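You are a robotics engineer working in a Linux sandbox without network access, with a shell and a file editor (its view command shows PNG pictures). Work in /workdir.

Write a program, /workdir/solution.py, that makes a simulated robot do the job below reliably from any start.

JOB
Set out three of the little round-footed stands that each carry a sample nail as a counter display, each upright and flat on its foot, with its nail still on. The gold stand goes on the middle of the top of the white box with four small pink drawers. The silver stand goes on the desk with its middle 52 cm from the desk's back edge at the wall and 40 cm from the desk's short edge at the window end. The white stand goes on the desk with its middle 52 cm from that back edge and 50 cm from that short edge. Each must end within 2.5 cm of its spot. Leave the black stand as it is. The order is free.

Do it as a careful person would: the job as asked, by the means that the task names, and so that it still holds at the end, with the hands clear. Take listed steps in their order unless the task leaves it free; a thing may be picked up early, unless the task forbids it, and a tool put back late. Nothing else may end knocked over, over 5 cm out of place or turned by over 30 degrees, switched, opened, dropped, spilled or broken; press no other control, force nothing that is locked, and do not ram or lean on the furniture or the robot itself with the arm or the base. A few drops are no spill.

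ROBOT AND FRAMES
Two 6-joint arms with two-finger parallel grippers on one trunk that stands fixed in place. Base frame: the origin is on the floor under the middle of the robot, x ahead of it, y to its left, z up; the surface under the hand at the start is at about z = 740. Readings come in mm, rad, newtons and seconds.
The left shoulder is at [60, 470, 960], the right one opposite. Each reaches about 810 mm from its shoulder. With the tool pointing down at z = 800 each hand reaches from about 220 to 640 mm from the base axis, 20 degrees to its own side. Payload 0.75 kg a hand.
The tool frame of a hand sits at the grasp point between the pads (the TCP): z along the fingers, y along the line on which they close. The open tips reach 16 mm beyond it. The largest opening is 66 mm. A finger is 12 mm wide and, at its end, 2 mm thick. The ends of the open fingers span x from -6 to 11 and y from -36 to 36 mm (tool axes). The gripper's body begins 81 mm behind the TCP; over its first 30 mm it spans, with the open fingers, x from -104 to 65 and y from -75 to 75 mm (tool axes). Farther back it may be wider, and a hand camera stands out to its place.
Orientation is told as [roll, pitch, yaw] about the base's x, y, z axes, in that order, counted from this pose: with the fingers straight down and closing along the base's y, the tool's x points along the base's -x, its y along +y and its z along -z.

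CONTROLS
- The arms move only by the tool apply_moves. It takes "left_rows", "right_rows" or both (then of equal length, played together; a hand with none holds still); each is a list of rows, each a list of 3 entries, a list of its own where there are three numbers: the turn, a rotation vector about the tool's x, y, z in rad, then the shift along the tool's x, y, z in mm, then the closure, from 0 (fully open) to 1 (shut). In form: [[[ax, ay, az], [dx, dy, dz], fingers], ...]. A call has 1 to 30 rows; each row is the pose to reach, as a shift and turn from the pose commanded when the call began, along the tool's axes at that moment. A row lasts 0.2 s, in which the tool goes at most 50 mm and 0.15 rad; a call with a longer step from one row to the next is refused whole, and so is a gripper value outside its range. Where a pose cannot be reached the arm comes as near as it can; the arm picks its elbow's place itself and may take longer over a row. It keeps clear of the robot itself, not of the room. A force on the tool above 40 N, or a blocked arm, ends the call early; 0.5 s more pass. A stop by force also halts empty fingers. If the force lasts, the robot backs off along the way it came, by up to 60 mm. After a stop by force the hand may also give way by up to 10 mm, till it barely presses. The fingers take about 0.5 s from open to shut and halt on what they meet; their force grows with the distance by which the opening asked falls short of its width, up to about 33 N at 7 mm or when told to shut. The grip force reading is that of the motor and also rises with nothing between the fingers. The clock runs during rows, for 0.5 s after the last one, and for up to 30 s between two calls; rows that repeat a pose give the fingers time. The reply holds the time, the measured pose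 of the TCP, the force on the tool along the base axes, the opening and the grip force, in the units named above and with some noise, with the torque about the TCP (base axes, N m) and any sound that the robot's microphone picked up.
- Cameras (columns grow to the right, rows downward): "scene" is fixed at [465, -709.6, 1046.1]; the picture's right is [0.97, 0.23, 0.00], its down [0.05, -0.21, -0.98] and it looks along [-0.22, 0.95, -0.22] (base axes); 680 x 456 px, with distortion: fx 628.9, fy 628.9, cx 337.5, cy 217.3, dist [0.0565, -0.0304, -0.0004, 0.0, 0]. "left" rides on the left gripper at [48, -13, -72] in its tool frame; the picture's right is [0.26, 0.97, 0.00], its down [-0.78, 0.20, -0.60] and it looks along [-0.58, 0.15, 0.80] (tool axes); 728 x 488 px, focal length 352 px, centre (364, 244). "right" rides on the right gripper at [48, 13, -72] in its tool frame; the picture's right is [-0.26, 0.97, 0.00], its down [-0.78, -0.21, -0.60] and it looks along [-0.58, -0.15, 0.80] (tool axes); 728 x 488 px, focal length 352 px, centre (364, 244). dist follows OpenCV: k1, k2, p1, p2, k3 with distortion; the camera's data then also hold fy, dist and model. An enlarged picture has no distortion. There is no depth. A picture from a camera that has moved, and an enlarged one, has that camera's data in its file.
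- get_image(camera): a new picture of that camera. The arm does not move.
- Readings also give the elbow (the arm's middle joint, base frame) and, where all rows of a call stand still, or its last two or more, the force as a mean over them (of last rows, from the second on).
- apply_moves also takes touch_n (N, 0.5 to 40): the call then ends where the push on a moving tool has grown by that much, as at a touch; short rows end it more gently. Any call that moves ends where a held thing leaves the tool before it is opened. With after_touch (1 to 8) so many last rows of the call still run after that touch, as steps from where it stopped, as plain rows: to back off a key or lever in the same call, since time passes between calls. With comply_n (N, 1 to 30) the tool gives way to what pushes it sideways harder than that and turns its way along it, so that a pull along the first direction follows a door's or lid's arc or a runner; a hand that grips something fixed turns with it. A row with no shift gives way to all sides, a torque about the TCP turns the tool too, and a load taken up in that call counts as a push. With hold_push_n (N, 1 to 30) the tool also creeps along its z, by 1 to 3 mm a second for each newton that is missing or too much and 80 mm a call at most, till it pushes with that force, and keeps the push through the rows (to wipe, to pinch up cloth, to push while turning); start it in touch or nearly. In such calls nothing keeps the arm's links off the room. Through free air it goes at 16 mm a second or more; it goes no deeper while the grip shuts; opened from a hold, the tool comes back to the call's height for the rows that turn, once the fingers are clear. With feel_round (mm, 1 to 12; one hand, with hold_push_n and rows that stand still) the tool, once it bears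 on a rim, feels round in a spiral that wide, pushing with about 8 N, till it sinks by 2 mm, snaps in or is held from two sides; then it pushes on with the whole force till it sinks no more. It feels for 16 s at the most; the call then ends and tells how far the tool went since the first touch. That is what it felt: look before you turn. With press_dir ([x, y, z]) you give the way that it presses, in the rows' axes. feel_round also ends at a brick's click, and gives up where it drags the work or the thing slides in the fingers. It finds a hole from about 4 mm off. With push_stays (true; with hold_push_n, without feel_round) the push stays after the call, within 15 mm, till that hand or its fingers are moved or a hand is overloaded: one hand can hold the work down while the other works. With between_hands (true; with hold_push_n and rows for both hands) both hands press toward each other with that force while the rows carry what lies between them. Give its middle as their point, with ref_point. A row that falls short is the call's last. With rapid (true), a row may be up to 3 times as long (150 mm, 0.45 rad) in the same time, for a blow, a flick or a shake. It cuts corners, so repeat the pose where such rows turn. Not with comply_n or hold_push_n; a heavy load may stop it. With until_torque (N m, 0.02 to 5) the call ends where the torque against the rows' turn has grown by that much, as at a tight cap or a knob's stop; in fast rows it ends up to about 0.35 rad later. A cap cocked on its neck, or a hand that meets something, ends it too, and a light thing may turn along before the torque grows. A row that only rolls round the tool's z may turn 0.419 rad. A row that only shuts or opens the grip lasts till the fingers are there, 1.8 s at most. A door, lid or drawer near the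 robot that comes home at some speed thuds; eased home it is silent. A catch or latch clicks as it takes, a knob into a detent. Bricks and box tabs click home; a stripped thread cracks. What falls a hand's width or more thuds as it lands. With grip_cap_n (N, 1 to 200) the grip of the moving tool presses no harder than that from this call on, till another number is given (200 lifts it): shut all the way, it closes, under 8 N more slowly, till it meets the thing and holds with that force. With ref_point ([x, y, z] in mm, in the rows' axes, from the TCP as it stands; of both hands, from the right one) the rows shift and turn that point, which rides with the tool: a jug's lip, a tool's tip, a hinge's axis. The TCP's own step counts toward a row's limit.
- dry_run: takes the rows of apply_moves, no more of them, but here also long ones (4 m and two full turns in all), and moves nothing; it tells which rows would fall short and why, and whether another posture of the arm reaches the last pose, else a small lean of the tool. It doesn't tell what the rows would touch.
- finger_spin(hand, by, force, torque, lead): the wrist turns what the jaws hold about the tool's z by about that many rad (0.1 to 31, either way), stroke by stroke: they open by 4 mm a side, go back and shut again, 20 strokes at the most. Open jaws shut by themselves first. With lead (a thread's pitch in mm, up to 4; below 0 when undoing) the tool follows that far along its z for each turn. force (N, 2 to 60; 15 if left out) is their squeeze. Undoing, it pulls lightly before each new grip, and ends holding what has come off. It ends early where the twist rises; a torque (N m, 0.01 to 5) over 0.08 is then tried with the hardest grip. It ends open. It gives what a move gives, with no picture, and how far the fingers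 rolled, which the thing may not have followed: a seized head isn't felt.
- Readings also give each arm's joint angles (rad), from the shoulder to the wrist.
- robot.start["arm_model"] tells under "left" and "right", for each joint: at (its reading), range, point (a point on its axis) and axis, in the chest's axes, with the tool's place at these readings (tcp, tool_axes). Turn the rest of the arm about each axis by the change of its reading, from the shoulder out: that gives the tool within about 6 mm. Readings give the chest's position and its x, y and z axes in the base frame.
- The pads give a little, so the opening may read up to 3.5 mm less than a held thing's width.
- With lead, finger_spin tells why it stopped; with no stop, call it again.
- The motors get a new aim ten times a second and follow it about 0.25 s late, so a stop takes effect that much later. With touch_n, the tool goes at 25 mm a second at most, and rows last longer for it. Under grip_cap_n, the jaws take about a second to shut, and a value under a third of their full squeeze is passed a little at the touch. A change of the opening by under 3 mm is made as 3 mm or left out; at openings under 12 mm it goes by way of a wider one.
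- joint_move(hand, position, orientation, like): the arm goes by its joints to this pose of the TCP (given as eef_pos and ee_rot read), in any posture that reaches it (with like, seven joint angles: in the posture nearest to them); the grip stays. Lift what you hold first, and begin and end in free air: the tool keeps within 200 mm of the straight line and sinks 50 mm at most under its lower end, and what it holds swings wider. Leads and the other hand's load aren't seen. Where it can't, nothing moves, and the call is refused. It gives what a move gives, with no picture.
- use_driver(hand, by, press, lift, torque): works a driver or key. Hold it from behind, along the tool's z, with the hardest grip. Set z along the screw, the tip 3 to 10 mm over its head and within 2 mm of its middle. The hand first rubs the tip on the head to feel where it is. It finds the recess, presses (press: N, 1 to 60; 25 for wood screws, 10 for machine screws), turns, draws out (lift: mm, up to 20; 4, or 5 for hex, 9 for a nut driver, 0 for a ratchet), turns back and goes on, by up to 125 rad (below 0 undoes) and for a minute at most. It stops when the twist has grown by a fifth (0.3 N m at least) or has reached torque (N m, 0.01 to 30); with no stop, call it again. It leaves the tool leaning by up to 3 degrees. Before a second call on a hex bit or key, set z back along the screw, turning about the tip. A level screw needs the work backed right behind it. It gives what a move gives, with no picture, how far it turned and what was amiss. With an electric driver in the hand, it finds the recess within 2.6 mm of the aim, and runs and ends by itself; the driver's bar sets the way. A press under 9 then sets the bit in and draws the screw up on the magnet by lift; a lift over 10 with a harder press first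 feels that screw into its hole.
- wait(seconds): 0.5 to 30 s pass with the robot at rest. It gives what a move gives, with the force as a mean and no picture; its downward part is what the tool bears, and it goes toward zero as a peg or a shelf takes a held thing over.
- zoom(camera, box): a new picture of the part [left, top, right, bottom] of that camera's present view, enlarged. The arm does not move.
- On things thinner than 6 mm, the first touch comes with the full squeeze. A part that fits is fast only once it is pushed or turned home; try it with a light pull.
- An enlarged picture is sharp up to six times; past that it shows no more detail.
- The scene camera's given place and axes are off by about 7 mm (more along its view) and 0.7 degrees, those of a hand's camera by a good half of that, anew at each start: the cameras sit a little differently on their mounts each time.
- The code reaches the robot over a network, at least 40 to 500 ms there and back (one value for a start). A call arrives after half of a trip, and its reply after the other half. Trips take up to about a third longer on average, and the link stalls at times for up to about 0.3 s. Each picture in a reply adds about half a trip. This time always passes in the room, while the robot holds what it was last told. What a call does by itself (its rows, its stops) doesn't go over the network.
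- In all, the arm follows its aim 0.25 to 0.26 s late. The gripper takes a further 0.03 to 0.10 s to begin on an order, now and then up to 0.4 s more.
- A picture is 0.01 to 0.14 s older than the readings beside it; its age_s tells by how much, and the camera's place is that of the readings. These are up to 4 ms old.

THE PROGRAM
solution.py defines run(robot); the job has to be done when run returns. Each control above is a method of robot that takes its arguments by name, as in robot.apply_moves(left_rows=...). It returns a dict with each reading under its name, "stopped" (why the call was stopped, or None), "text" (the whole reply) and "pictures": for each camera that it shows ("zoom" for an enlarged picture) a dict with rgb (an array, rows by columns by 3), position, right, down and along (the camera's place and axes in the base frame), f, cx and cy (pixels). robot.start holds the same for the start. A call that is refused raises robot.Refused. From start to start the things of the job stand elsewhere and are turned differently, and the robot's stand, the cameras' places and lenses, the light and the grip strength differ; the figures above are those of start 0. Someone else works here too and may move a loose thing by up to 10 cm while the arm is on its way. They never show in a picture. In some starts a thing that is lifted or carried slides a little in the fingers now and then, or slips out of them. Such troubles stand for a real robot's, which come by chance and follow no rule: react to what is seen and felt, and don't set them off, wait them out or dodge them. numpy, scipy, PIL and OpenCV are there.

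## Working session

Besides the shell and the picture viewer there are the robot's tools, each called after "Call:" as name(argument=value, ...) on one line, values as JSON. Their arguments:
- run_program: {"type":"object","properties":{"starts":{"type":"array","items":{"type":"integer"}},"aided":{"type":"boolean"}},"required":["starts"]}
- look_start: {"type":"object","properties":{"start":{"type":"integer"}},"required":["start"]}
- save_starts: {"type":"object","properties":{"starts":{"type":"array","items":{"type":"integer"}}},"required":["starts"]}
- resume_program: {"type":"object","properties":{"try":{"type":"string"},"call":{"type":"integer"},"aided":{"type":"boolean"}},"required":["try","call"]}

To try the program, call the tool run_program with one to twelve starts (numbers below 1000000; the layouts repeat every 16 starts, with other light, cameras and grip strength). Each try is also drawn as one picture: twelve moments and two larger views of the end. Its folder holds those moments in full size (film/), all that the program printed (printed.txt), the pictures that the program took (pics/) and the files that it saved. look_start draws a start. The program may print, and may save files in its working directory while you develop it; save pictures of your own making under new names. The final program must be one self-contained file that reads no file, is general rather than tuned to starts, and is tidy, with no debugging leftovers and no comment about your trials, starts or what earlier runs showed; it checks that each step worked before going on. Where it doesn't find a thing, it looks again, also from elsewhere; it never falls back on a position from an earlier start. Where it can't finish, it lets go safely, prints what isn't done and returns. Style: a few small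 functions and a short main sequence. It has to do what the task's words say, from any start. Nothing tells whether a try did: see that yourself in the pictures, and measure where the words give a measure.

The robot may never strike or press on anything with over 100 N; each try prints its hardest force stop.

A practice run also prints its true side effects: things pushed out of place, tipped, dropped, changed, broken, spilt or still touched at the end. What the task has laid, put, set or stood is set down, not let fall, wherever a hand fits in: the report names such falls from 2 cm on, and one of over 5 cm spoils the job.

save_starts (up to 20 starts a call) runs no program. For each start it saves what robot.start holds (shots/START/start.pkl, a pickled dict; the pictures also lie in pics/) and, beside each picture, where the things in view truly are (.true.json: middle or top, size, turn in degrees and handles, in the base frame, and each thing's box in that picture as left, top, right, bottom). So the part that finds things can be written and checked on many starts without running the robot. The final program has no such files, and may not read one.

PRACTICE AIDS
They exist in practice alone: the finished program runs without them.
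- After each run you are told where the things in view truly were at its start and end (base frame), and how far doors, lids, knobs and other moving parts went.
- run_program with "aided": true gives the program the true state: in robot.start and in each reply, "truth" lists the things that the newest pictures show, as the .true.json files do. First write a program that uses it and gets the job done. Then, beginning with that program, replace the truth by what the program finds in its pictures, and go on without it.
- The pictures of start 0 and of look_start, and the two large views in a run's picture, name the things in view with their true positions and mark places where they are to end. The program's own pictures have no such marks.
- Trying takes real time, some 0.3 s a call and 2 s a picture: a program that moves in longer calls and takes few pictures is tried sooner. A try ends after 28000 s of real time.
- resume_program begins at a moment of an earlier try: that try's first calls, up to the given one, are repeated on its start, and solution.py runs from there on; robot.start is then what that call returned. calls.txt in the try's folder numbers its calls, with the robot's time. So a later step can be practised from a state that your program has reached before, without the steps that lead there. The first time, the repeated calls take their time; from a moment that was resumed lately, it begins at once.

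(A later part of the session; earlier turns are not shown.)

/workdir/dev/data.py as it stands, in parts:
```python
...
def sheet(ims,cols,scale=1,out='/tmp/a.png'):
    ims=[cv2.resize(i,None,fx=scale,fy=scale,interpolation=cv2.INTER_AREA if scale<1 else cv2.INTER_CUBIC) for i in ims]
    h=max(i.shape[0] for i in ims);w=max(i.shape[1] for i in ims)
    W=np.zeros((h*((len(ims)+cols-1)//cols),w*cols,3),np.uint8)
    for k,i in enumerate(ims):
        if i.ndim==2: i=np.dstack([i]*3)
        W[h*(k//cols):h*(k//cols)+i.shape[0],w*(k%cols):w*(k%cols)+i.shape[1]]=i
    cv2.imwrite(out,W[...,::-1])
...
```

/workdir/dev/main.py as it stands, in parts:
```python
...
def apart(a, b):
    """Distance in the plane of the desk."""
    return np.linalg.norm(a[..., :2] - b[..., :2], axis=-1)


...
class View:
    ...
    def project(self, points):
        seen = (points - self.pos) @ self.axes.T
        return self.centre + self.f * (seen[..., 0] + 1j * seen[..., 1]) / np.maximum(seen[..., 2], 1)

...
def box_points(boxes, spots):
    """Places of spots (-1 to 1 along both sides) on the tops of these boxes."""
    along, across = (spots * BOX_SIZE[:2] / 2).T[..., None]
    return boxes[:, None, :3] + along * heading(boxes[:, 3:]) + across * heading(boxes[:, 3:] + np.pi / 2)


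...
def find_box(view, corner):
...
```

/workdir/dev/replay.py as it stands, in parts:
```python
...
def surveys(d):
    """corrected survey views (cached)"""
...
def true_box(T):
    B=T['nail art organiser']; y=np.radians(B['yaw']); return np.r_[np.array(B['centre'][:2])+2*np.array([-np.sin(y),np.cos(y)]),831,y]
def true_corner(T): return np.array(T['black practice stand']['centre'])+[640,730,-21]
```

```bash
cd /workdir && cat dev/main.py | sed -n 481,1000p; cat dev/replay.py; cat build.sh; ls runs/022_start404 runs/022_start404/pics | head -150
```

```text
        note("  cand", guess, likeness, name)
        if known or likeness < (0.24 if sought else 0.35):
            continue
        close = arm.enlarge(view, guess + 20 * UP)
        foot, up, fit = fit_stand(close, guess, 7, 0)
        stand = Stand(foot, *fit_nail(close, foot + NAIL_HEIGHT * up), colour_of(close, foot))
        note("zoomed", stand.colour.name, foot, up, fit, stand.colour.shade, "nail", np.degrees(stand.yaw), stand.nail_fit)
        if stand.colour.name and fit > (0.28 if stand.nail_fit > 0.45 else 0.35):
            sightings.append(stand)


# ---- The arms ----

class Arm:
    """One arm with its camera. The joints are soft, so every move starts from the measured pose."""

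    def __init__(self, robot, name):
        self.robot, self.name, self.side = robot, name, 1 if name == "left" else -1
        self.shoulder = np.array([60.0, 470.0 * self.side, 960.0])
        self.home = np.array([250.0, 400.0 * self.side, DESK_Z + 300])
        self.closure, self.seat, self.seat_fit = 0.0, np.zeros(3), 0
        self.misses = []  # attitudes from which a close look did not find its stand
        self.read(robot.start)
        self.calibrate(robot.start["pictures"][name])

    def read(self, reply):
        self.tcp = np.array(reply[self.name + "_eef_pos"], float)
        self.tool = Rotation.from_euler("xyz", reply[self.name + "_ee_rot"]).as_matrix() @ FINGERS_DOWN
        self.opening, self.joints = reply[self.name + "_opening"], reply[self.name + "_joint angles"]

    def command(self, control, **arguments):
        try:
            reply = control(**arguments)
        except self.robot.Refused as refusal:
            raise Trouble(f"a move of the {self.name} arm was refused: {refusal}") from refusal
        self.read(reply)
        if reply["stopped"]:
            raise Trouble(f"the {self.name} arm was stopped: {reply['stopped']}")

    def play(self, shift, turn=np.zeros(3), stride=30, **options):
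        """One call: a shift along the base's axes and a turn about the tool's, then a short rest."""
        count = int(max(np.linalg.norm(shift) / stride, np.linalg.norm(turn) / 0.1)) + 1
        shares = list(np.arange(1, min(count, 29) + 1) / count)
        rows = [[(turn * share).tolist(), (shift @ self.tool * share).tolist(), self.closure]
                for share in shares + shares[-1:]]
        self.command(self.robot.apply_moves, **{self.name + "_rows": rows}, **options)

    def move(self, target, tool=None, within=15, stride=30):
        """Go to the pose, pushing on where friction holds the arm back."""
        tool, gain = self.tool if tool is None else tool, 1
        for _ in range(8):
            start = self.tcp
            self.play(gain * (target - start), Rotation.from_matrix(self.tool.T @ tool).as_rotvec(), stride)
            left = np.linalg.norm(target - self.tcp)
            if left < within:
                return
            gain = 1.7 if 0.7 * np.linalg.norm(target - start) < left < 6 else 1
        if left > within + 10:
            raise Trouble(f"the {self.name} arm cannot get where it has to")

    def grip(self, opening):
        self.closure = 1 - opening / WIDE_OPEN
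        for _ in range(2):
            self.play(np.zeros(3), grip_cap_n=GRIP_FORCE)

    def rise(self):
        """Go up to the travelling height without stretching further; unwind the wrist if it has flipped over."""
        if self.tcp[2] < TRAVEL_Z - 20:
            self.move((self.tcp + 30 * unit(self.shoulder - self.tcp)) * FLAT + TRAVEL_Z * UP, within=25)
        if abs(self.joints[4]) > 2 or self.joints[5] < 0:
            self.command(self.robot.joint_move, hand=self.name, position=self.home.tolist(),
                         orientation=[0.0, 0.0, 0.0], like=PLAIN_POSTURE)

    def park(self):
        if np.linalg.norm(self.tcp - self.home) > 40:
            self.rise()
            self.closure = 0.0
            self.move(self.home, attitude(0, 0), within=30)

    def calibrate(self, picture):
        """Keep the camera's seat from the picture that has shown the fingers best."""
        seat, fit = camera_seat(View(picture, self.tcp), self.tool, self.opening)
        if fit > self.seat_fit:
            self.seat, self.seat_fit = seat, fit
            note("seat", self.name, seat, fit)

    def view(self, picture):
        view = View(picture, self.tcp)
        view.pos += self.tool @ self.seat
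        for side in (-1, 1):
            view.hide(finger_edges(side, self.opening) @ self.tool.T + self.tcp)
        return view

    def look(self):
        picture = self.robot.get_image(camera=self.name)["pictures"][self.name]
        if self.closure < 1:
            self.calibrate(picture)
        return self.view(picture)

    def enlarge(self, view, point):
        """A new, enlarged picture of the part of the view round this point."""
        size, pixel = np.array(view.light.shape[::-1]), view.project(point)
        corner = np.clip([pixel.real, pixel.imag] - size / 8, 0, size * 3 / 4).astype(int)
        reply = self.robot.zoom(camera=self.name, box=np.r_[corner, corner + size // 4].tolist())
        close = self.view(reply["pictures"]["zoom"])
        close.turn(view.turned)
        return close


# ---- Surveying ----

def sight_corner(arm, place, yaw):
    """Look at the desk's edges from this viewpoint; return the corrected view and the corner, or None."""
    arm.rise()
    arm.closure = 0.0
    arm.move(np.array(place, float), attitude(yaw, EDGE_LEAN))
    view = arm.look()
    return view, find_corner(view)


def measure_corner(left, right):
    """The desk's back corner at the window end, once two viewpoints agree on it."""
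    right.park()
    corners = []
    for viewpoint in VIEWPOINTS[1::-1] + VIEWPOINTS[2:] + VIEWPOINTS:
        _, corner = sight_corner(left, *viewpoint)
        if corner is not None:
            for other in corners:
                if apart(corner, other) < 15:
                    return (corner + other) / 2
            corners.append(corner)
    raise Trouble("the desk's edges were not found")


def sweep(arm, place, yaw, known_corner):
    """Views over the desk from one viewpoint, far to near, each set right by the desk's edges."""
    first, corner = sight_corner(arm, place, yaw)
    if corner is None or apart(corner, known_corner) > 18:
        return
    for lean, turn in SWEEP:
        arm.move(np.array(place, float), attitude(yaw + turn, lean))
        view = arm.look()
        view.turn(first.turned)
        align(view, corner)
        yield view, corner


def survey(left, right, known_corner):
    """Find the box and the stands, going on to other viewpoints while something is missing or unclear."""
    right.park()
    box, box_fit, sightings, corner, clear = None, 0.2, [], known_corner, False
    for viewpoint in VIEWPOINTS:
        for view, corner in sweep(left, *viewpoint, known_corner):
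            box, box_fit = max((box, box_fit), find_box(view, corner), key=lambda found: found[1])
            if box is not None:
                find_stands(left, view, corner, box, sightings)
            stands = by_name(sightings)
            clear = box_fit > CLEAR_FIT and all(name in stands and settled(stands[name]) for name in ORDER)
            if clear and "black" in stands:
                break
        if clear:
            break
    if box is None:
        raise Trouble("the white box was not found")
    return Scene((corner + known_corner) / 2, box, by_name(sightings))


def spot_of(scene, name):
    return scene.corner + [WALL_SHADOW, 0, 0] - [*DESK_SPOTS[name], 0] if name in DESK_SPOTS else scene.box[:3]


def distance_to_go(scene, name):
    return apart(scene.stands[name].foot, spot_of(scene, name)) if name in scene.stands else np.inf


def unfinished(scene, tries):
    return [name for name in ORDER if distance_to_go(scene, name) > CLOSE_ENOUGH[tries[name]]]


def next_stand(scene, tries):
    """Of the stands that are out of place, in sight and have a free spot: one nearly there, else the least tried."""
    ready = [name for name in unfinished(scene, tries)
             if name in scene.stands and tries[name] < len(CLOSE_ENOUGH) - 1
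             and all(other == name or apart(stand.foot, spot_of(scene, name)) > 60
                     for other, stand in scene.stands.items())]
    return min(ready, key=lambda name: (distance_to_go(scene, name) > 40, tries[name]), default=None)


# ---- Planning ----

def grasp_point(foot, tool, up=UP):
    return foot + BULB_HEIGHT * up - tool @ PAD


def hand_hull():
    """Points round the working fingers, the gripper's body and its camera, in the tool frame."""
    depth, x, y = grid(np.arange(0, 100, 12), [-1, 0, 1], [-1, 1]).T
    fingers = np.c_[2.5 + x * (4.5 + 0.29 * depth), y * (WORK_OPENING / 2 + 4 + 0.32 * depth), 16 - depth]
    body = grid(np.linspace(-104, 65, 8), np.linspace(-70, 70, 7), [-81, -111])
    return np.vstack([fingers, body, grid([30, 66], [-32, 0, 32], [-62])])


def clearance(scene, name, points):
    """Least distance of the points from the box, the other stands and the robot's trunk."""
    beyond = [beyond_box(scene.box, points), points[:, ::2] - [TRUNK_FRONT, TRUNK_TOP]]
    beyond += [np.c_[apart(points, stand.foot) - STAND_RADIUS, points[:, 2] - stand.foot[2] - STAND_HEIGHT]
               for other, stand in scene.stands.items() if other != name]
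    return min((np.linalg.norm(np.maximum(gaps, 0), axis=1) + np.minimum(gaps.max(1), 0)).min() for gaps in beyond)


def shoulder_to_wrist(arm, foot, tool):
    return grasp_point(foot, tool) - HAND_LENGTH * tool[:, 2] - arm.shoulder


def awkwardness(scene, name, arm, foot, tool):
    """Cost of holding the stand at this place: grows with a stretched arm and with little room for the hand."""
    stretch = np.linalg.norm(shoulder_to_wrist(arm, foot, tool)) - WRIST_REACH
    squeeze = 22 - clearance(scene, name, grasp_point(foot, tool) + hand_hull() @ tool.T)
    return (max(stretch, 0) ** 2 + 3 * max(squeeze, 0) ** 2) / 10


def wrist_bend(arm, foot, tool):
    """Degrees by which the fingers point down more steeply than the forearm; near zero the wrist may flip over."""
    wrist = shoulder_to_wrist(arm, foot, tool)
    forearm = np.arccos(min(np.linalg.norm(wrist) / ARM_LENGTH, 1)) - np.arcsin(unit(wrist)[2])
    return np.degrees(np.arctan2(-tool[2, 2], tool[:, 2] @ unit(wrist * FLAT)) - forearm)


def way(scene, name, plan, shares):
    """The foot's place and the tool's axes along the straight way to the spot."""
    start, spot = scene.stands[name].foot, spot_of(scene, name)
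    return [(start + share * (spot - start), between(plan.pick, plan.place, share)) for share in shares]


def plan_move(scene, name, arms):
    """Choose the hand and its attitudes: closing across the nail, with one lean for taking and setting down."""
    stand, spot = scene.stands[name], spot_of(scene, name)
    options = []
    for arm, lean, flip, skew in product(arms, range(-16, 49, 4), (-180, 0, 180), (-15, 0, 15)):
        first = np.degrees(stand.yaw) + flip + skew
        if abs(first) <= WRIST_TURN:
            pick = attitude(first, lean)
            cost = awkwardness(scene, name, arm, stand.foot, pick) + abs(skew) + abs(first) / 10
            cost += abs(lean - 20) / 4 + 25 * (lean < 12)  # leaning fingers stay clear of the nail
            cost += 30 * sum(np.allclose(pick, miss, atol=0.09) for miss in arm.misses)
            for last in range(-90, 91, 10):
                plan = Plan(arm, pick, attitude(last, lean))
                bend = min(wrist_bend(arm, *pose) for pose in way(scene, name, plan, np.linspace(0, 1, 4)))
                carrying = abs(last - first) / 5 + max(10 - bend, 0) ** 2
                options.append((cost + carrying + awkwardness(scene, name, arm, spot, plan.place), plan))
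    cost, plan = min(options, key=lambda option: option[0])
    note("plan", name, cost, plan.arm.name, *[Rotation.from_matrix(t @ FINGERS_DOWN).as_euler("xyz", degrees=True) for t in plan[1:]])
    if cost > (400 if distance_to_go(scene, name) > CLOSE_ENOUGH[-1] else 40):  # a touch-up is not worth a risk
        raise Trouble(f"no hand has the reach and the room for the {name} stand")
    return plan


def carry_height(scene, name, plan):
    """Level for the foot at which stand and hand clear everything on the straight way to the spot."""
    level, swept = max(scene.stands[name].foot[2], spot_of(scene, name)[2]) + 22, []
    for foot, tool in way(scene, name, plan, np.linspace(0.1, 0.9, 24)):
        swept += [foot * FLAT + circle(STAND_RADIUS), grasp_point(foot * FLAT, tool) + hand_hull() @ tool.T]
    while clearance(scene, name, np.vstack(swept) + level * UP) < 14:
        level += 5
    return level


# ---- Handling ----

def doubt(doubted, place, thing):
    """Give up a surveyed place that looks wrong from close by, unless a second survey has borne it out."""
    if all(apart(place, other) > 12 for other in doubted):
        doubted.append(place)
        raise Trouble(f"the {thing} does not seem to be where it was")


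def take(plan, name, surveyed, doubted):
    """Close in on the stand, looking at each stage, and grip the bulb of its stem."""
    arm, tool, foot, up = plan.arm, plan.pick, surveyed, UP
    arm.rise()
    arm.closure = 1 - WORK_OPENING / WIDE_OPEN
    hover = grasp_point(foot, tool) - 100 * tool @ APPROACH
    arm.move(hover * FLAT + max(TRAVEL_Z, hover[2]) * UP, tool)
    for back, within, across in (100, 6, 36), (45, 3, 12), (12, 2, 7), (0, 1.5, 6), (0, 1.2, 5), (0, 1.2, 5):
        nod = Rotation.from_rotvec([0, back / 700, 0]).as_matrix()  # keeps the foot well inside the picture
        arm.move(grasp_point(foot, tool, up) - back * tool @ APPROACH, tool @ nod, within, stride=5 + back / 4)
        view = arm.look()
        foot, up, fit = fit_stand(view, foot, across, 8 + back / 7)
        miss = np.linalg.norm(grasp_point(foot, arm.tool, up) - arm.tcp)
        note("servo", back, foot, np.degrees(up[:2]), fit, *colour_of(view, foot), "miss", (grasp_point(foot, arm.tool, up) - arm.tcp) @ arm.tool)
        if fit < 0.22 or (back > 40 and colour_of(view, foot).name != name):
            arm.misses.append(plan.pick)
            raise Trouble(f"the {name} stand was not found again from close by")
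        if back > 40 and apart(foot, surveyed) > 32:
            doubt(doubted, surveyed, f"{name} stand")
        if back == 45:
            tool = Rotation.from_rotvec(np.cross(UP, up)).as_matrix() @ plan.pick
        if miss < 2.5:
            break
    arm.grip(0)
    check_hold(arm, name)


def holds(arm):
    return 4 < arm.opening < 20


def check_hold(arm, name):
    if not holds(arm):
        raise Trouble(f"the {name} stand is not in the fingers")


def carry(arm, name, target, tool):
    """Go to the target in short legs, so that the soft arm keeps to the line."""
    start, first = arm.tcp, arm.tool
    for share in np.linspace(0, 1, int(np.linalg.norm(target - start) / 60) + 2)[1:]:
        arm.move(start + share * (target - start), between(first, tool, share), 4 if share == 1 else 8, stride=14)
        check_hold(arm, name)


def set_down(arm, name, target):
    """Lower the stand in small steps until it stops sinking, and take the push off again.

    Friction also makes the arm lag, so more lag is asked for high above the target and while it still creeps.
    """
    lag, sunk, creeping = 0, 0, True
    while lag < np.clip(4 + 1.5 * (arm.tcp[2] - target[2]), 4, 30) + 7 * creeping:
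        height = arm.tcp[2]
        if height < target[2] - 14:
            raise Trouble(f"nothing bears the {name} stand at its spot")
        step = 3 if height < target[2] + 14 else 6
        steer = np.clip(target - arm.tcp, -2, 2) * FLAT if lag == 0 else 0
        arm.play(steer - step * UP)
        check_hold(arm, name)
        before, sunk = sunk, height - arm.tcp[2]
        creeping = before + sunk > 1.4
        lag = 0 if sunk > 0.6 * step else lag + step - sunk
    note("touch", arm.tcp - target)
    arm.play(min(lag + 3, 20) * UP)


def let_go(arm):
    """Open and go straight up: a soft arm that draws back dips at first, onto the stand's foot."""
    arm.grip(WORK_OPENING)
    arm.move(arm.tcp + 60 * UP, within=25, stride=8)


def check_box(arm, name, above, tool, spot):
    """Stop beside the spot with the held stand; tell whether the spot is well away from any edge."""
    side = np.sign(tool[:, 1] @ (arm.shoulder - above))
    carry(arm, name, above + tool @ [16, 45 * side, 0] * FLAT, tool)
    view = arm.look()
    foot, _, _ = fit_stand(view, arm.tcp + arm.tool @ PAD - BULB_HEIGHT * UP, 12, 10)
    view.hide(foot + 3 * UP + circle(STAND_RADIUS + 4))
    return not edge_near(view, spot)


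def deliver(scene, name, plan, doubted):
    """Carry the held stand by the surveyed offset to its spot and set it down; failing that, put it back."""
    arm, foot, spot = plan.arm, scene.stands[name].foot, spot_of(scene, name)
    origin, origin_tool = arm.tcp, arm.tool
    drift, level = origin - grasp_point(foot, plan.pick), carry_height(scene, name, plan)
    target, tool = grasp_point(spot, plan.place) + drift, plan.place @ plan.pick.T @ origin_tool
    lifted, above = origin + (level - foot[2]) * UP, target + (level - spot[2]) * UP
    note("hold", drift, level, spot)
    try:
        carry(arm, name, lifted, origin_tool)
        arm.look()  # DEV
        if name not in DESK_SPOTS and not check_box(arm, name, above, tool, spot + drift):
            doubt(doubted, spot, "white box")
        carry(arm, name, above, tool)
        set_down(arm, name, target)
    except Trouble:
        if holds(arm):
            with attempt():
                carry(arm, name, arm.tcp * FLAT + lifted[2] * UP, arm.tool)
                carry(arm, name, lifted, origin_tool)
            set_down(arm, name, origin)
        raise


def move_stand(scene, name, arms, doubted):
    plan = plan_move(scene, name, arms)
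    for arm in arms:
        if arm is not plan.arm:
            arm.park()
    try:
        take(plan, name, scene.stands[name].foot, doubted)
        deliver(scene, name, plan, doubted)
        plan.arm.look()  # DEV
    finally:
        let_go(plan.arm)
        plan.arm.look()  # DEV


def report(scene, tries):
    """Print what the last survey did not show as done."""
    for name in ORDER:
        if scene is None or name in unfinished(scene, tries):
            print(f"Not done: the {name} stand was not seen upright on its spot.")
        elif not settled(scene.stands[name]):
            print(f"The {name} stand is on its spot, but its nail could not be made out.")


def run(robot):
    arms = Arm(robot, "left"), Arm(robot, "right")
    scene, tries, doubted = None, dict.fromkeys(ORDER, 0), []
    with attempt():
        corner = with_retry(measure_corner, *arms)
        while True:
            scene = with_retry(survey, *arms, corner)
            name = next_stand(scene, tries)
            note("SCENE", scene.corner, scene.box, *[f"{n} {s.foot.round()}" for n, s in scene.stands.items()], unfinished(scene, tries))
            if name is None:
                break
            tries[name] += 1
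            with attempt():
                move_stand(scene, name, arms, doubted)
    for arm in arms:
        with attempt():
            arm.park()
    report(scene, tries)
import sys,pickle,glob,types,os,numpy as np,cv2
sys.path.insert(0,'dev')
import main as M
from data import sheet,dots
np.set_printoptions(suppress=True,linewidth=200,precision=2)
M.note=lambda *a:None
def pictures(d):
    """yield (index, kind, arm, view, truth) for a run folder"""
    st,L=pickle.load(open(d+'/log.pkl','rb')); rb=types.SimpleNamespace(start=st)
    A={h:M.Arm(rb,h) for h in('left','right')}; T={}
    for n,k,r in L[::-1]:
        for t in r.get('truth') or []: T[t['name']]=t
    for t in st.get('truth') or []: T[t['name']]=t

    for i,(n,k,r) in enumerate([('start',{},st)]+L):
        for t in r.get('truth') or []: T[t['name']]=t
        if n=='apply_moves':
            for h in A:
                if h+'_rows' in k: A[h].read(r)
        elif n in('get_image','zoom') and k['camera'] in A:
            a=A[k['camera']]; (n=='get_image' and a.seat_fit<0.5 and a.calibrate(r['pictures'][a.name])); yield i,n,a,a.view(r['pictures']['zoom' if n=='zoom' else a.name]),dict(T)
def surveys(d):
    """corrected survey views (cached)"""
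    c=d+'/surv.pkl'; cache=pickle.load(open('/tmp/'+c.replace('/','_'),'rb')) if os.path.exists('/tmp/'+c.replace('/','_')) else {}
    first=None
    for i,n,a,v,T in pictures(d):
        if n=='zoom' or a.tcp[2]<1060 or a.name!='left': continue
        if i in cache: v.turn(cache[i])
        else:
            lean=np.degrees(np.arcsin(a.tool[0,2]))
            if lean<1 and (first is None or np.linalg.norm(first.tcp-v.tcp)>30):
                corner=M.find_corner(v); first=v if corner is not None else None
                if first is None: continue
            elif first is None: continue
            else: v.turn(first.turned); M.align(v,corner)
            cache[i]=v.turned
        yield i,v,T
    pickle.dump(cache,open('/tmp/'+c.replace('/','_'),'wb'))
def dirs(*pats): return [d for p in pats for d in sorted(glob.glob('runs/'+p))]
def true_box(T):
    B=T['nail art organiser']; y=np.radians(B['yaw']); return np.r_[np.array(B['centre'][:2])+2*np.array([-np.sin(y),np.cos(y)]),831,y]
def true_corner(T): return np.array(T['black practice stand']['centre'])+[640,730,-21]
#!/bin/bash
# dev: main + logging harness ; final: strip note() and DEV lines
if [ "$1" = final ]; then grep -v -e '^ *note(' -e '# DEV$' dev/main.py > solution.py; else cat dev/main.py dev/harness.py > solution.py; fi
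python3 -m py_compile solution.py && wc -l solution.py
runs/022_start404:
calls.txt
film
film.png
pics
printed.txt
solution.py

runs/022_start404/pics:
000_left.json
000_left.png
000_right.json
000_right.png
000_scene.json
000_scene.png
003_left.json
003_left.png
006_left.json
006_left.png
008_left.json
008_left.png
010_left.json
010_left.png
011_zoom.json
011_zoom.png
013_zoom.json
013_zoom.png
014_zoom.json
014_zoom.png
015_zoom.json
015_zoom.png
017_left.json
017_left.png
022_left.json
022_left.png
026_left.json
026_left.png
028_left.json
028_left.png
030_left.json
030_left.png
041_left.json
041_left.png
071_left.json
071_left.png
074_left.json
074_left.png
075_zoom.json
075_zoom.png
076_zoom.json
076_zoom.png
077_zoom.json
077_zoom.png
078_zoom.json
078_zoom.png
079_zoom.json
079_zoom.png
080_zoom.json
080_zoom.png
083_left.json
083_left.png
084_zoom.json
084_zoom.png
091_right.json
091_right.png
094_right.json
094_right.png
097_right.json
097_right.png
099_right.json
099_right.png
129_left.json
129_left.png
131_left.json
131_left.png
132_zoom.json
132_zoom.png
133_zoom.json
133_zoom.png
135_zoom.json
135_zoom.png
136_zoom.json
136_zoom.png
138_left.json
138_left.png
140_left.json
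140_left.png
142_left.json
142_left.png
145_left.json
145_left.png
147_left.json
147_left.png
149_left.json
149_left.png
151_left.json
151_left.png
154_left.json
154_left.png
156_left.json
156_left.png
158_left.json
158_left.png
160_left.json
160_left.png
163_left.json
163_left.png
167_left.json
167_left.png
170_left.json
170_left.png
177_left.json
177_left.png
184_left.json
184_left.png
195_left.json
195_left.png
214_left.json
214_left.png
216_left.json
216_left.png
217_zoom.json
217_zoom.png
218_zoom.json
218_zoom.png
219_zoom.json
219_zoom.png
220_zoom.json
220_zoom.png
222_left.json
222_left.png
223_zoom.json
223_zoom.png
226_left.json
226_left.png
228_left.json
228_left.png
230_left.json
230_left.png
232_left.json
232_left.png
234_left.json
234_left.png
237_left.json
237_left.png
239_left.json
239_left.png
241_left.json
241_left.png
243_left.json
```

View /workdir/runs/022_start404/film.png

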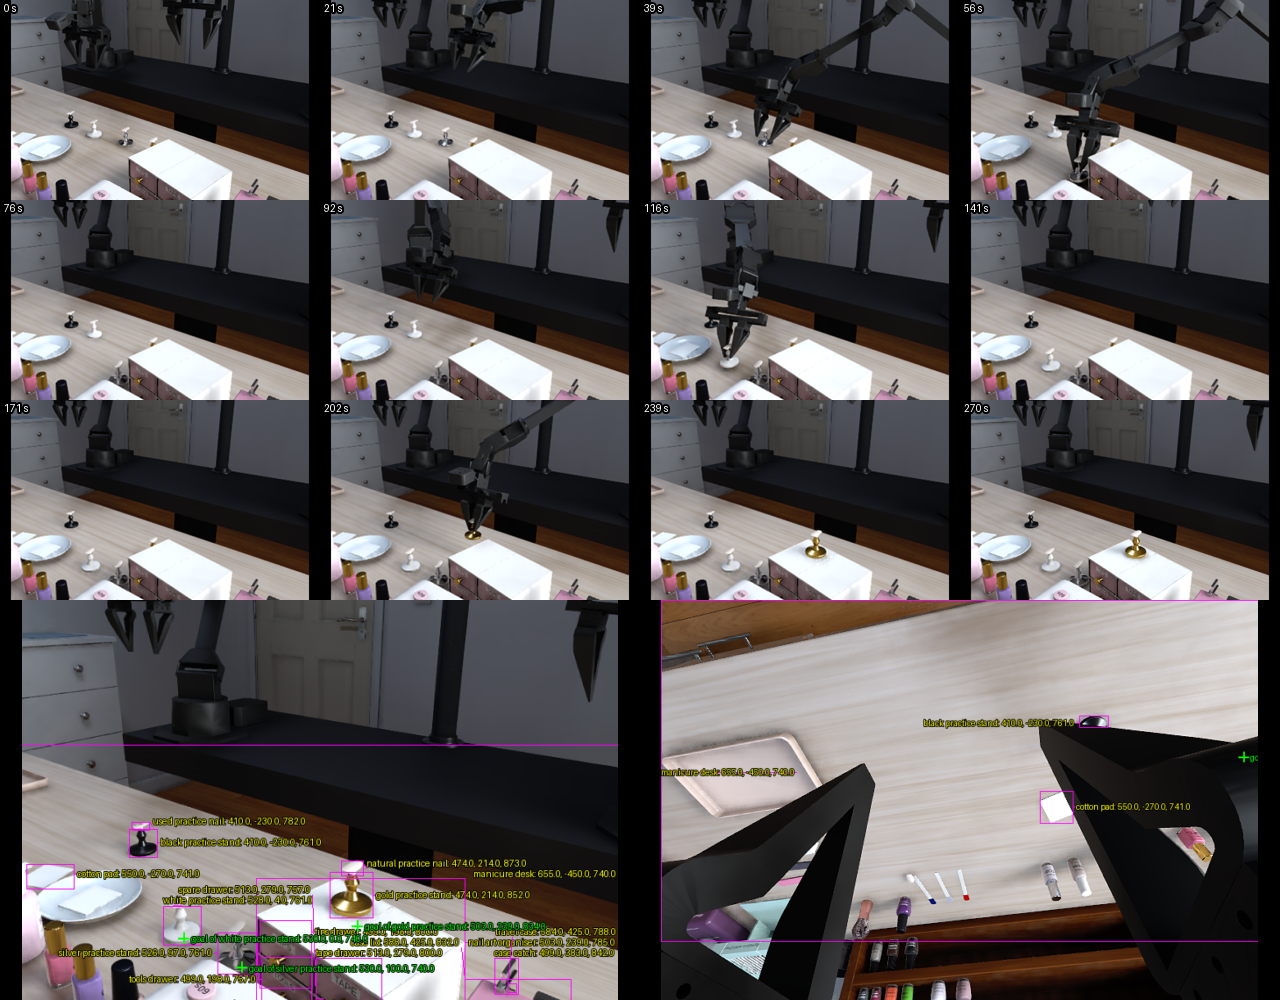

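```bash
cd /workdir && head -30 runs/022_start404/calls.txt | cut -c1-220; cat runs/022_start404/pics/131_left.json; cat dev/harness.py; cat dev/data.py | head -60; cat dev/t23.py
```

```text
1 3.1 s apply_moves
2 4.8 s apply_moves
3 4.9 s get_image
4 7.2 s apply_moves
5 7.3 s get_image
6 9.1 s apply_moves
7 9.1 s get_image
8 11.8 s apply_moves
9 11.9 s get_image
10 13.1 s zoom
11 13.6 s zoom
12 14.1 s zoom
13 14.6 s zoom
14 16.4 s apply_moves
15 16.4 s get_image
16 21.3 s apply_moves
17 23.1 s apply_moves
18 24.0 s apply_moves
19 24.1 s get_image
20 26.3 s apply_moves
21 27.3 s apply_moves
22 27.3 s get_image
23 29.7 s apply_moves
24 29.7 s get_image
25 31.6 s apply_moves
26 31.6 s get_image
27 33.1 s apply_moves
28 34.3 s apply_moves
29 35.4 s apply_moves
30 36.6 s apply_moves
{"position": [137.4, 96.6, 1181.4], "right": [-0.1647, 0.9838, -0.0706], "down": [0.5186, 0.1472, 0.8422], "along": [0.8389, 0.1021, -0.5346], "f": 352.2, "cx": 364.0, "cy": 244.0, "age_s": 0.027}

# ---- development harness ----
import pickle, time
_OUT = open('log.txt', 'w'); _LOG = []; _N = [0]
def _f(x):
    if isinstance(x, str) or x is None: return str(x)
    try:
        a = np.asarray(x, float); return np.array2string(a, precision=2 if abs(a).max() < 4 else 1, suppress_small=True, floatmode='fixed')
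    except Exception: return str(x)
def note(*a): print(*[_f(x) for x in a], file=_OUT, flush=True)
class _Spy:
    def __init__(s, r): s.r, s.start, s.Refused = r, r.start, r.Refused
    def __getattr__(s, n):
        def call(**k):
            rep = getattr(s.r, n)(**k); _LOG.append((n, k, rep))
            if n == 'apply_moves':
                h = 'left' if 'left_rows' in k else 'right'
                note('      mv', len(_LOG).__str__(), h[0], rep['t'], k[h + '_rows'][-1][1], '->', rep[h + '_eef_pos'], np.degrees(rep[h + '_ee_rot']).round(1).tolist().__str__(), 'F', rep[h + '_wrist_force'], rep[h + '_opening'], rep[h + '_grasp_force'], rep['stopped'] or '',
                     *[l for l in rep['text'].split('\n') if l and not l.startswith(('left', 'right', 'chest', 't:'))])
            else:
                note('    pic', len(_LOG).__str__(), n, *['%s %s t%s y%s' % (t['name'][:6], t['centre'], t['tilt'], t['yaw']) for t in rep.get('truth') or [] if n != 'zoom' and ('practice stand' in t['name'] or 'organiser' in t['name'])])
            return rep
        return call
_run = run
def run(robot):
    t = time.process_time()
    try: _run(_Spy(robot))
    finally:
        note('cpu', time.process_time() - t); pickle.dump((robot.start, _LOG), open('log.pkl', 'wb'))
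import pickle,glob,numpy as np,cv2
def runs(pat='runs/005_start*'):
    for d in sorted(glob.glob(pat),key=lambda d:int(d.split('start')[1])):
        st,L=pickle.load(open(d+'/log.pkl','rb')); yield int(d.split('start')[1]),st,L
def sheet(ims,cols,scale=1,out='/tmp/a.png'):
    ims=[cv2.resize(i,None,fx=scale,fy=scale,interpolation=cv2.INTER_AREA if scale<1 else cv2.INTER_CUBIC) for i in ims]
    h=max(i.shape[0] for i in ims);w=max(i.shape[1] for i in ims)
    W=np.zeros((h*((len(ims)+cols-1)//cols),w*cols,3),np.uint8)
    for k,i in enumerate(ims):
        if i.ndim==2: i=np.dstack([i]*3)
        W[h*(k//cols):h*(k//cols)+i.shape[0],w*(k%cols):w*(k%cols)+i.shape[1]]=i
    cv2.imwrite(out,W[...,::-1])
from scipy.spatial.transform import Rotation as Rot
def toolpose(e):
    h=e['hand']; r=e['read']; return np.array(r[h+'_eef_pos'],float),Rot.from_euler('xyz',r[h+'_ee_rot']).as_matrix()@np.diag([-1.,1,-1]),r[h+'_opening']
def mkview(V,e,seat):
    v=V.View(e['pic']); p,R,o=toolpose(e); v.pos+=R@seat; v.tcp=p
    for sd in(-1,1): v.hide(np.vstack([V.finger_edges(sd,o),[-10,sd*(o/2+40),-75]])@R.T+p)
    return v
def dots(im,px,col=(255,0,0),r=1):
    for z in np.ravel(px):
        if abs(z)<3000: cv2.circle(im,(int(round(z.real)),int(round(z.imag))),r,col,-1)
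"""survey error of (stand - spot) for stands near their spots; first-placement errors"""
import sys,glob,re,numpy as np
def nums(s): return np.array([float(x) for x in re.findall(r'-?\d+\.?\d*',s)])
E={n:[] for n in('silver','white','gold')}; F={n:[] for n in E}
for d in sum([sorted(glob.glob('runs/'+p)) for p in sys.argv[1:]],[]):
    A={};B={};seen=set()
    for l in open(d+'/log.txt'):
        if l.startswith('    pic'):
            for n,c,t in re.findall(r'(gold|silver|white|black|nail a)[ p]* \[(.*?)\] t(\d+)',l): A.setdefault(n,nums(c)); B[n]=nums(c)
        if l.startswith('SCENE') and A:
            v=re.findall(r'\[(.*?)\]',l); c,b=nums(v[0]),nums(v[1]); G=A['gold'][:2]
            goal=dict(silver=G+[140,10],white=G+[140,-90],gold=B['nail a'][:2]); spot=dict(silver=c[:2]+[7-520,-400],white=c[:2]+[7-520,-500],gold=b[:2])
            for n,f in re.findall(r'(gold|silver|white) \[(.*?)\]',l):
                e=B[n][:2]-goal[n]
                if np.linalg.norm(e)<40:
                    E[n].append(nums(f)[:2]-spot[n]-e)
                    if n not in seen: seen.add(n); F[n].append(e)
for name,D in ('survey',E),('first',F):
    for n,e in D.items():
        e=np.array(e); print(name,n,len(e),'mean',e.mean(0).round(1),'sd',e.std(0).round(1),'norm',np.percentile(np.linalg.norm(e,axis=1),[50,90,100]).round(1))
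```

```bash
cd /workdir && ./build.sh && python3 - <<'E'
import sys; sys.path.insert(0,'dev')
import cv2
from data import sheet
ims=[cv2.imread(f'runs/022_start404/pics/{n}_left.png')[...,::-1] for n in ('131','140','147','160','216','232')]
sheet(ims,2)
E
```

```text
932 solution.py
```

View /tmp/a.png

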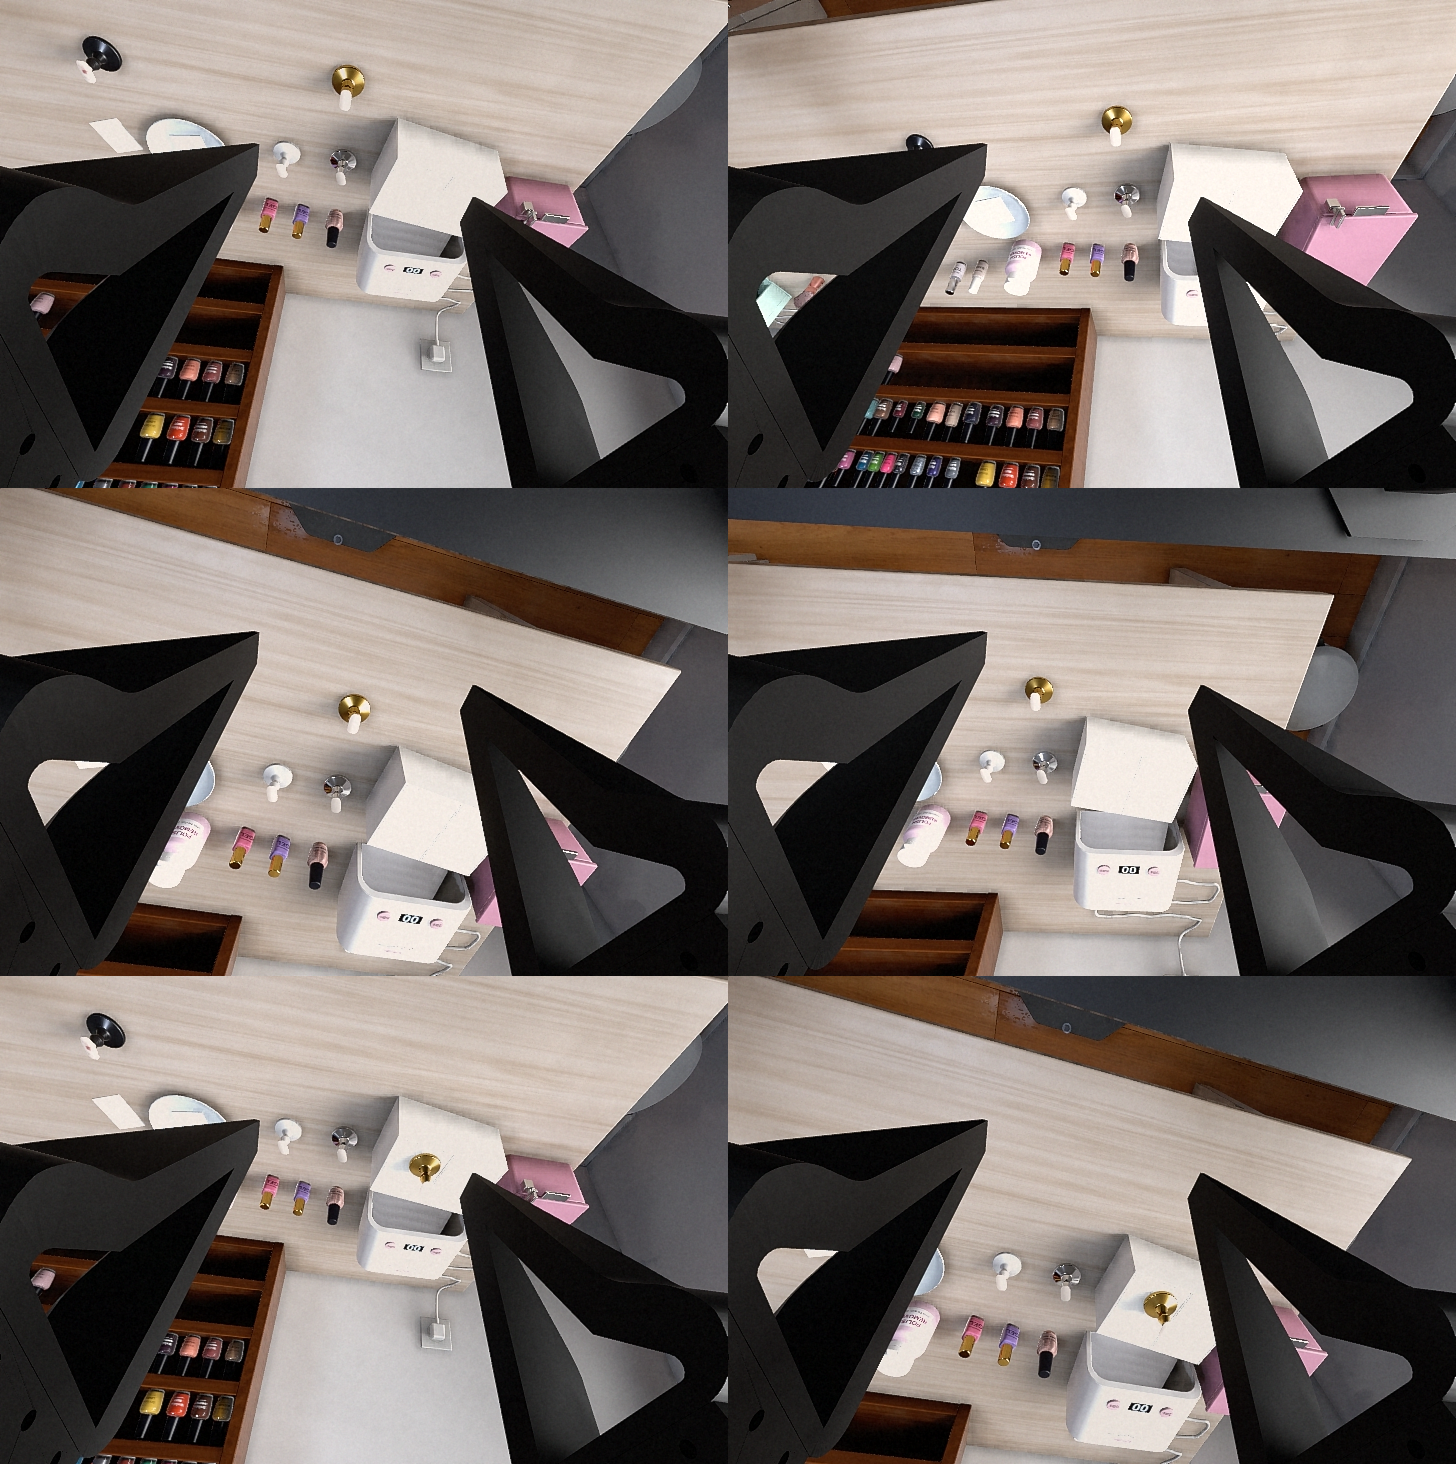

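Call:
run_program(starts=[404,400], aided=true)

```text
start 404: the program ran to its end; ended at 271 s after 222 calls; force stops 0; side effects: none; picture: runs/023_start404/film.png
truly, at the start (base frame, mm): gold practice stand middle [390.0, 90.0, 761.0], turned -90.0 degrees; nail art organiser middle [503.0, 239.0, 785.0], turned 80.0 degrees; silver practice stand middle [390.0, -10.0, 761.0], turned -90.0 degrees; white practice stand middle [410.0, -120.0, 761.0], turned -90.0 degrees; rough-edged practice nail middle [410.0, -120.0, 782.0], turned -90.0 degrees; used practice nail middle [410.0, -230.0, 782.0], turned -90.0 degrees; black practice stand middle [410.0, -230.0, 761.0], turned -90.0 degrees; natural practice nail middle [390.0, -10.0, 782.0], turned -90.0 degrees; pad dish middle [552.0, -150.0, 748.0], turned -90.0 degrees; cotton pad middle [552.0, -150.0, 745.0], its own corners [[518.0, -131.0, 745.0], [527.0, -180.0, 745.0], [586.0, -170.0, 745.0], [577.0, -120.0, 745.0]], 100% lying open; natural practice nail middle [390.0, 90.0, 782.0], turned -90.0 degrees; cotton pad middle [550.0, -270.0, 741.0], its own corners [[513.0, -257.0, 741.0], [530.0, -304.0, 741.0], [587.0, -283.0, 741.0], [570.0, -236.0, 741.0]], 100% lying open; dispenser lid middle [664.0, -120.0, 838.0], turned to 0.0 degrees (shut 0.0, open 125.0); tips drawer middle [499.0, 198.0, 800.0], slid to 0.0 (shut 0.0, open 75.0); dispenser pump head middle [665.0, -120.0, 786.0], turned -90.0 degrees; remover dispenser middle [665.0, -120.0, 782.0], turned -90.0 degrees
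truly, at the end (base frame, mm): gold practice stand middle [474.0, 215.0, 852.0], turned -90.0 degrees; nail art organiser middle [503.0, 239.0, 785.0], turned 80.0 degrees; silver practice stand middle [525.0, 101.0, 761.0], turned -73.0 degrees; manicure desk top [655.0, -450.0, 740.0], turned -90.0 degrees; white practice stand middle [528.0, 4.0, 761.0], turned -77.0 degrees; case catch middle [499.0, 383.0, 842.0], turned to 0.0 degrees (shut 0.0, open 90.0); natural practice nail middle [474.0, 215.0, 873.0], turned -90.0 degrees; used practice nail middle [410.0, -230.0, 782.0], turned -90.0 degrees; tape drawer middle [513.0, 279.0, 800.0], slid to 0.0 (shut 0.0, open 75.0); black practice stand middle [410.0, -230.0, 761.0], turned -90.0 degrees; tips drawer middle [499.0, 198.0, 800.0], slid to 0.0 (shut 0.0, open 75.0); case lid middle [588.0, 425.0, 832.0], turned to -0.0 degrees (shut 0.0, open 100.0); spare drawer middle [513.0, 279.0, 757.0], slid to 0.0 (shut 0.0, open 75.0); tools drawer middle [499.0, 198.0, 757.0], slid to 0.0 (shut 0.0, open 75.0); travel case middle [584.0, 425.0, 788.0], turned -90.0 degrees; cotton pad middle [550.0, -270.0, 741.0], its own corners [[513.0, -257.0, 741.0], [530.0, -304.0, 741.0], [587.0, -283.0, 741.0], [570.0, -236.0, 741.0]], 100% lying open
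truly, parts that move: dispenser lid turns from 0 (shut) to 125 (open) degrees: 0 at the start, 0 to 0 on the way, 0 at the end; tips drawer slides from 0 (shut) to 75 (open) mm: 0 at the start, 0 to 0 on the way, 0 at the end; tape drawer slides from 0 (shut) to 75 (open) mm: 0 at the start, 0 to 0 on the way, 0 at the end; tools drawer slides from 0 (shut) to 75 (open) mm: 0 at the start, 0 to 0 on the way, 0 at the end; case catch turns from 0 (shut) to 90 (open) degrees: 0 at the start, 0 to 0 on the way, 0 at the end; spare drawer slides from 0 (shut) to 75 (open) mm: 0 at the start, 0 to 0 on the way, 0 at the end; sixty second key slides from 0 (shut) to 2 (open) mm: -0 at the start, -0 to -0 on the way, -0 at the end; thirty second key slides from 0 (shut) to 2 (open) mm: -0 at the start, -0 to -0 on the way, -0 at the end

start 400: the program ran to its end; ended at 318 s after 276 calls; force stops 0; side effects: none; picture: runs/023_start400/film.png
truly, at the start (base frame, mm): gold practice stand middle [340.0, -10.0, 761.0], turned -90.0 degrees; nail art organiser middle [443.0, 143.0, 785.0], turned 118.0 degrees; silver practice stand middle [340.0, -110.0, 761.0], turned -90.0 degrees; white practice stand middle [360.0, -220.0, 761.0], turned -90.0 degrees; natural practice nail middle [340.0, -10.0, 782.0], turned -90.0 degrees; case catch middle [449.0, 283.0, 842.0], turned to 0.0 degrees (shut 0.0, open 90.0); rough-edged practice nail middle [360.0, -220.0, 782.0], turned -90.0 degrees; used practice nail middle [360.0, -330.0, 782.0], turned -90.0 degrees; natural practice nail middle [340.0, -110.0, 782.0], turned -90.0 degrees; sixty second key middle [620.0, 107.0, 848.0], slid to -0.0 (shut 0.0, open 2.0); case lid middle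 [538.0, 325.0, 832.0], turned to -0.0 degrees (shut 0.0, open 100.0); thirty second key middle [620.0, 193.0, 848.0], slid to -0.0 (shut 0.0, open 2.0); black practice stand middle [360.0, -330.0, 761.0], turned -90.0 degrees; dispenser lid middle [614.0, -220.0, 838.0], turned to 0.0 degrees (shut 0.0, open 125.0); pad dish middle [502.0, -250.0, 748.0], turned -90.0 degrees; travel case middle [534.0, 325.0, 788.0], turned -90.0 degrees
truly, at the end (base frame, mm): gold practice stand middle [445.0, 144.0, 852.0], turned -93.0 degrees; nail art organiser middle [443.0, 143.0, 785.0], turned 118.0 degrees; silver practice stand middle [471.0, -5.0, 761.0], turned -32.0 degrees; manicure desk top [605.0, -550.0, 740.0], turned -90.0 degrees; white practice stand middle [477.0, -101.0, 761.0], turned -88.0 degrees; used practice nail middle [360.0, -330.0, 782.0], turned -90.0 degrees; case catch middle [449.0, 283.0, 842.0], turned to 0.0 degrees (shut 0.0, open 90.0); black practice stand middle [360.0, -330.0, 761.0], turned -90.0 degrees; natural practice nail middle [445.0, 144.0, 873.0], turned -93.0 degrees; case lid middle [538.0, 325.0, 832.0], turned to -0.0 degrees (shut 0.0, open 100.0); cotton pad middle [500.0, -370.0, 741.0], its own corners [[463.0, -357.0, 741.0], [480.0, -404.0, 741.0], [537.0, -383.0, 741.0], [520.0, -336.0, 741.0]], 100% lying open; travel case middle [534.0, 325.0, 788.0], turned -90.0 degrees; pad dish middle [502.0, -250.0, 748.0], turned -90.0 degrees; cotton pad middle [502.0, -250.0, 745.0], its own corners [[468.0, -231.0, 745.0], [477.0, -280.0, 745.0], [536.0, -270.0, 745.0], [527.0, -220.0, 745.0]], 100% lying open
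truly, parts that move: case catch turns from 0 (shut) to 90 (open) degrees: 0 at the start, 0 to 0 on the way, 0 at the end; sixty second key slides from 0 (shut) to 2 (open) mm: -0 at the start, -0 to -0 on the way, -0 at the end; case lid turns from 0 (shut) to 100 (open) degrees: -0 at the start, -0 to -0 on the way, -0 at the end; thirty second key slides from 0 (shut) to 2 (open) mm: -0 at the start, -0 to -0 on the way, -0 at the end; dispenser lid turns from 0 (shut) to 125 (open) degrees: 0 at the start, 0 to 0 on the way, 0 at the end
```

```bash
cd /workdir && grep -e '^box' -e SCENE -e STEP -e TROUBLE runs/023_start404/log.txt | cut -c1-200; cat > dev/t31.py <<'E'
import sys; sys.path.insert(0,'dev')
from replay import *
def draw(im,v,b,col):
    top=M.box_points(b[None],np.array([[-1,-1],[1,-1],[1,1],[-1,1.]]))[0]; bot=top-[0,0,91]
    for P in top,bot:
        p=v.project(P); cv2.polylines(im,[np.int32(np.c_[p.real,p.imag]*2)],True,col,1 if P is bot else 1)
ims=[]
for i,v,T in surveys(sys.argv[1]):
    b,f=M.find_box(v,true_corner(T)); tb=true_box(T)
    im=cv2.resize(np.uint8(v.rgb),None,fx=2,fy=2); draw(im,v,tb,(0,200,0)); draw(im,v,b,(255,0,0))
    c=v.project(tb[:3]-[0,0,30])*2; x=int(np.clip(c.real-200,0,1456-400)); y=int(np.clip(c.imag-170,0,976-340))
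    im=im[y:y+340,x:x+400].copy(); cv2.putText(im,'%d %.2f %.0f'%(i,f,M.apart(b,tb)),(5,20),0,.7,(0,0,255),2); ims.append(im)
    if len(ims)==16: break
sheet(ims,4)
E
OMP_NUM_THREADS=1 python3 dev/t31.py runs/023_start404
```

```text
box [476.8 212.9 831.0   3.0] 0.26
box [512.8 234.0 831.0   1.4] 0.28
SCENE [1047.0  496.1  740.0] [512.8 234.0 831.0   1.4] black [ 418. -240.  740.] white [ 418. -128.  740.] silver [397. -16. 740.] gold [397.  85. 740.] ['silver', 'white', 'gold']
box [477.6 212.7 831.0   3.0] 0.28
box [513.5 234.2 831.0   1.4] 0.29
SCENE [1048.2  496.3  740.0] [513.5 234.2 831.0   1.4] black [ 419. -239.  740.] white [ 418. -127.  740.] gold [397.  85. 740.] silver [533.  97. 740.] ['white', 'gold']
box [476.8 213.7 831.0   3.0] 0.27
box [462.8 243.6 831.0   1.4] 0.17
box [466.0 243.4 831.0   1.4] 0.21
box [480.4 213.1 831.0   3.0] 0.26
box [479.6 210.8 831.0   3.0] 0.13
box [473.9 218.0 831.0   3.0] 0.24
box [471.0 245.7 831.0   1.1] 0.08
box [474.3 245.9 831.0   1.1] 0.04
box [304.0 144.0 831.0  -0.0] 0.08
box [306.5 143.4 831.0  -0.0] 0.08
box [481.0 212.8 831.0   3.0] 0.32
SCENE [1051.3  497.0  740.0] [481.0 212.8 831.0   3.0] black [ 419. -238.  740.] white [536.  -1. 740.] gold [397.  86. 740.] silver [533.  98. 740.] ['gold']
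STEP 1.88 0.92 [477.8 209.3 831.6]
box [476.9 213.1 831.0   3.0] 0.27
box [514.2 234.0 831.0   1.4] 0.28
box [466.2 243.0 831.0   1.4] 0.20
box [480.2 213.4 831.0   3.0] 0.26
box [304.7 368.7 831.0   0.0] 0.17
box [473.4 216.2 831.0   3.0] 0.23
box [472.9 244.0 831.0   1.1] 0.08
box [473.0 242.6 831.0   1.1] 0.04
box [479.2 215.6 831.0   2.9] 0.17
box [307.1 123.7 831.0  -0.0] 0.07
box [479.4 212.3 831.0   3.0] 0.32
SCENE [1048.5  496.5  740.0] [479.4 212.3 831.0   3.0] black [ 418. -238.  740.] white [536.  -1. 740.] gold [481. 213. 831.] silver [533.  98. 740.] []
```

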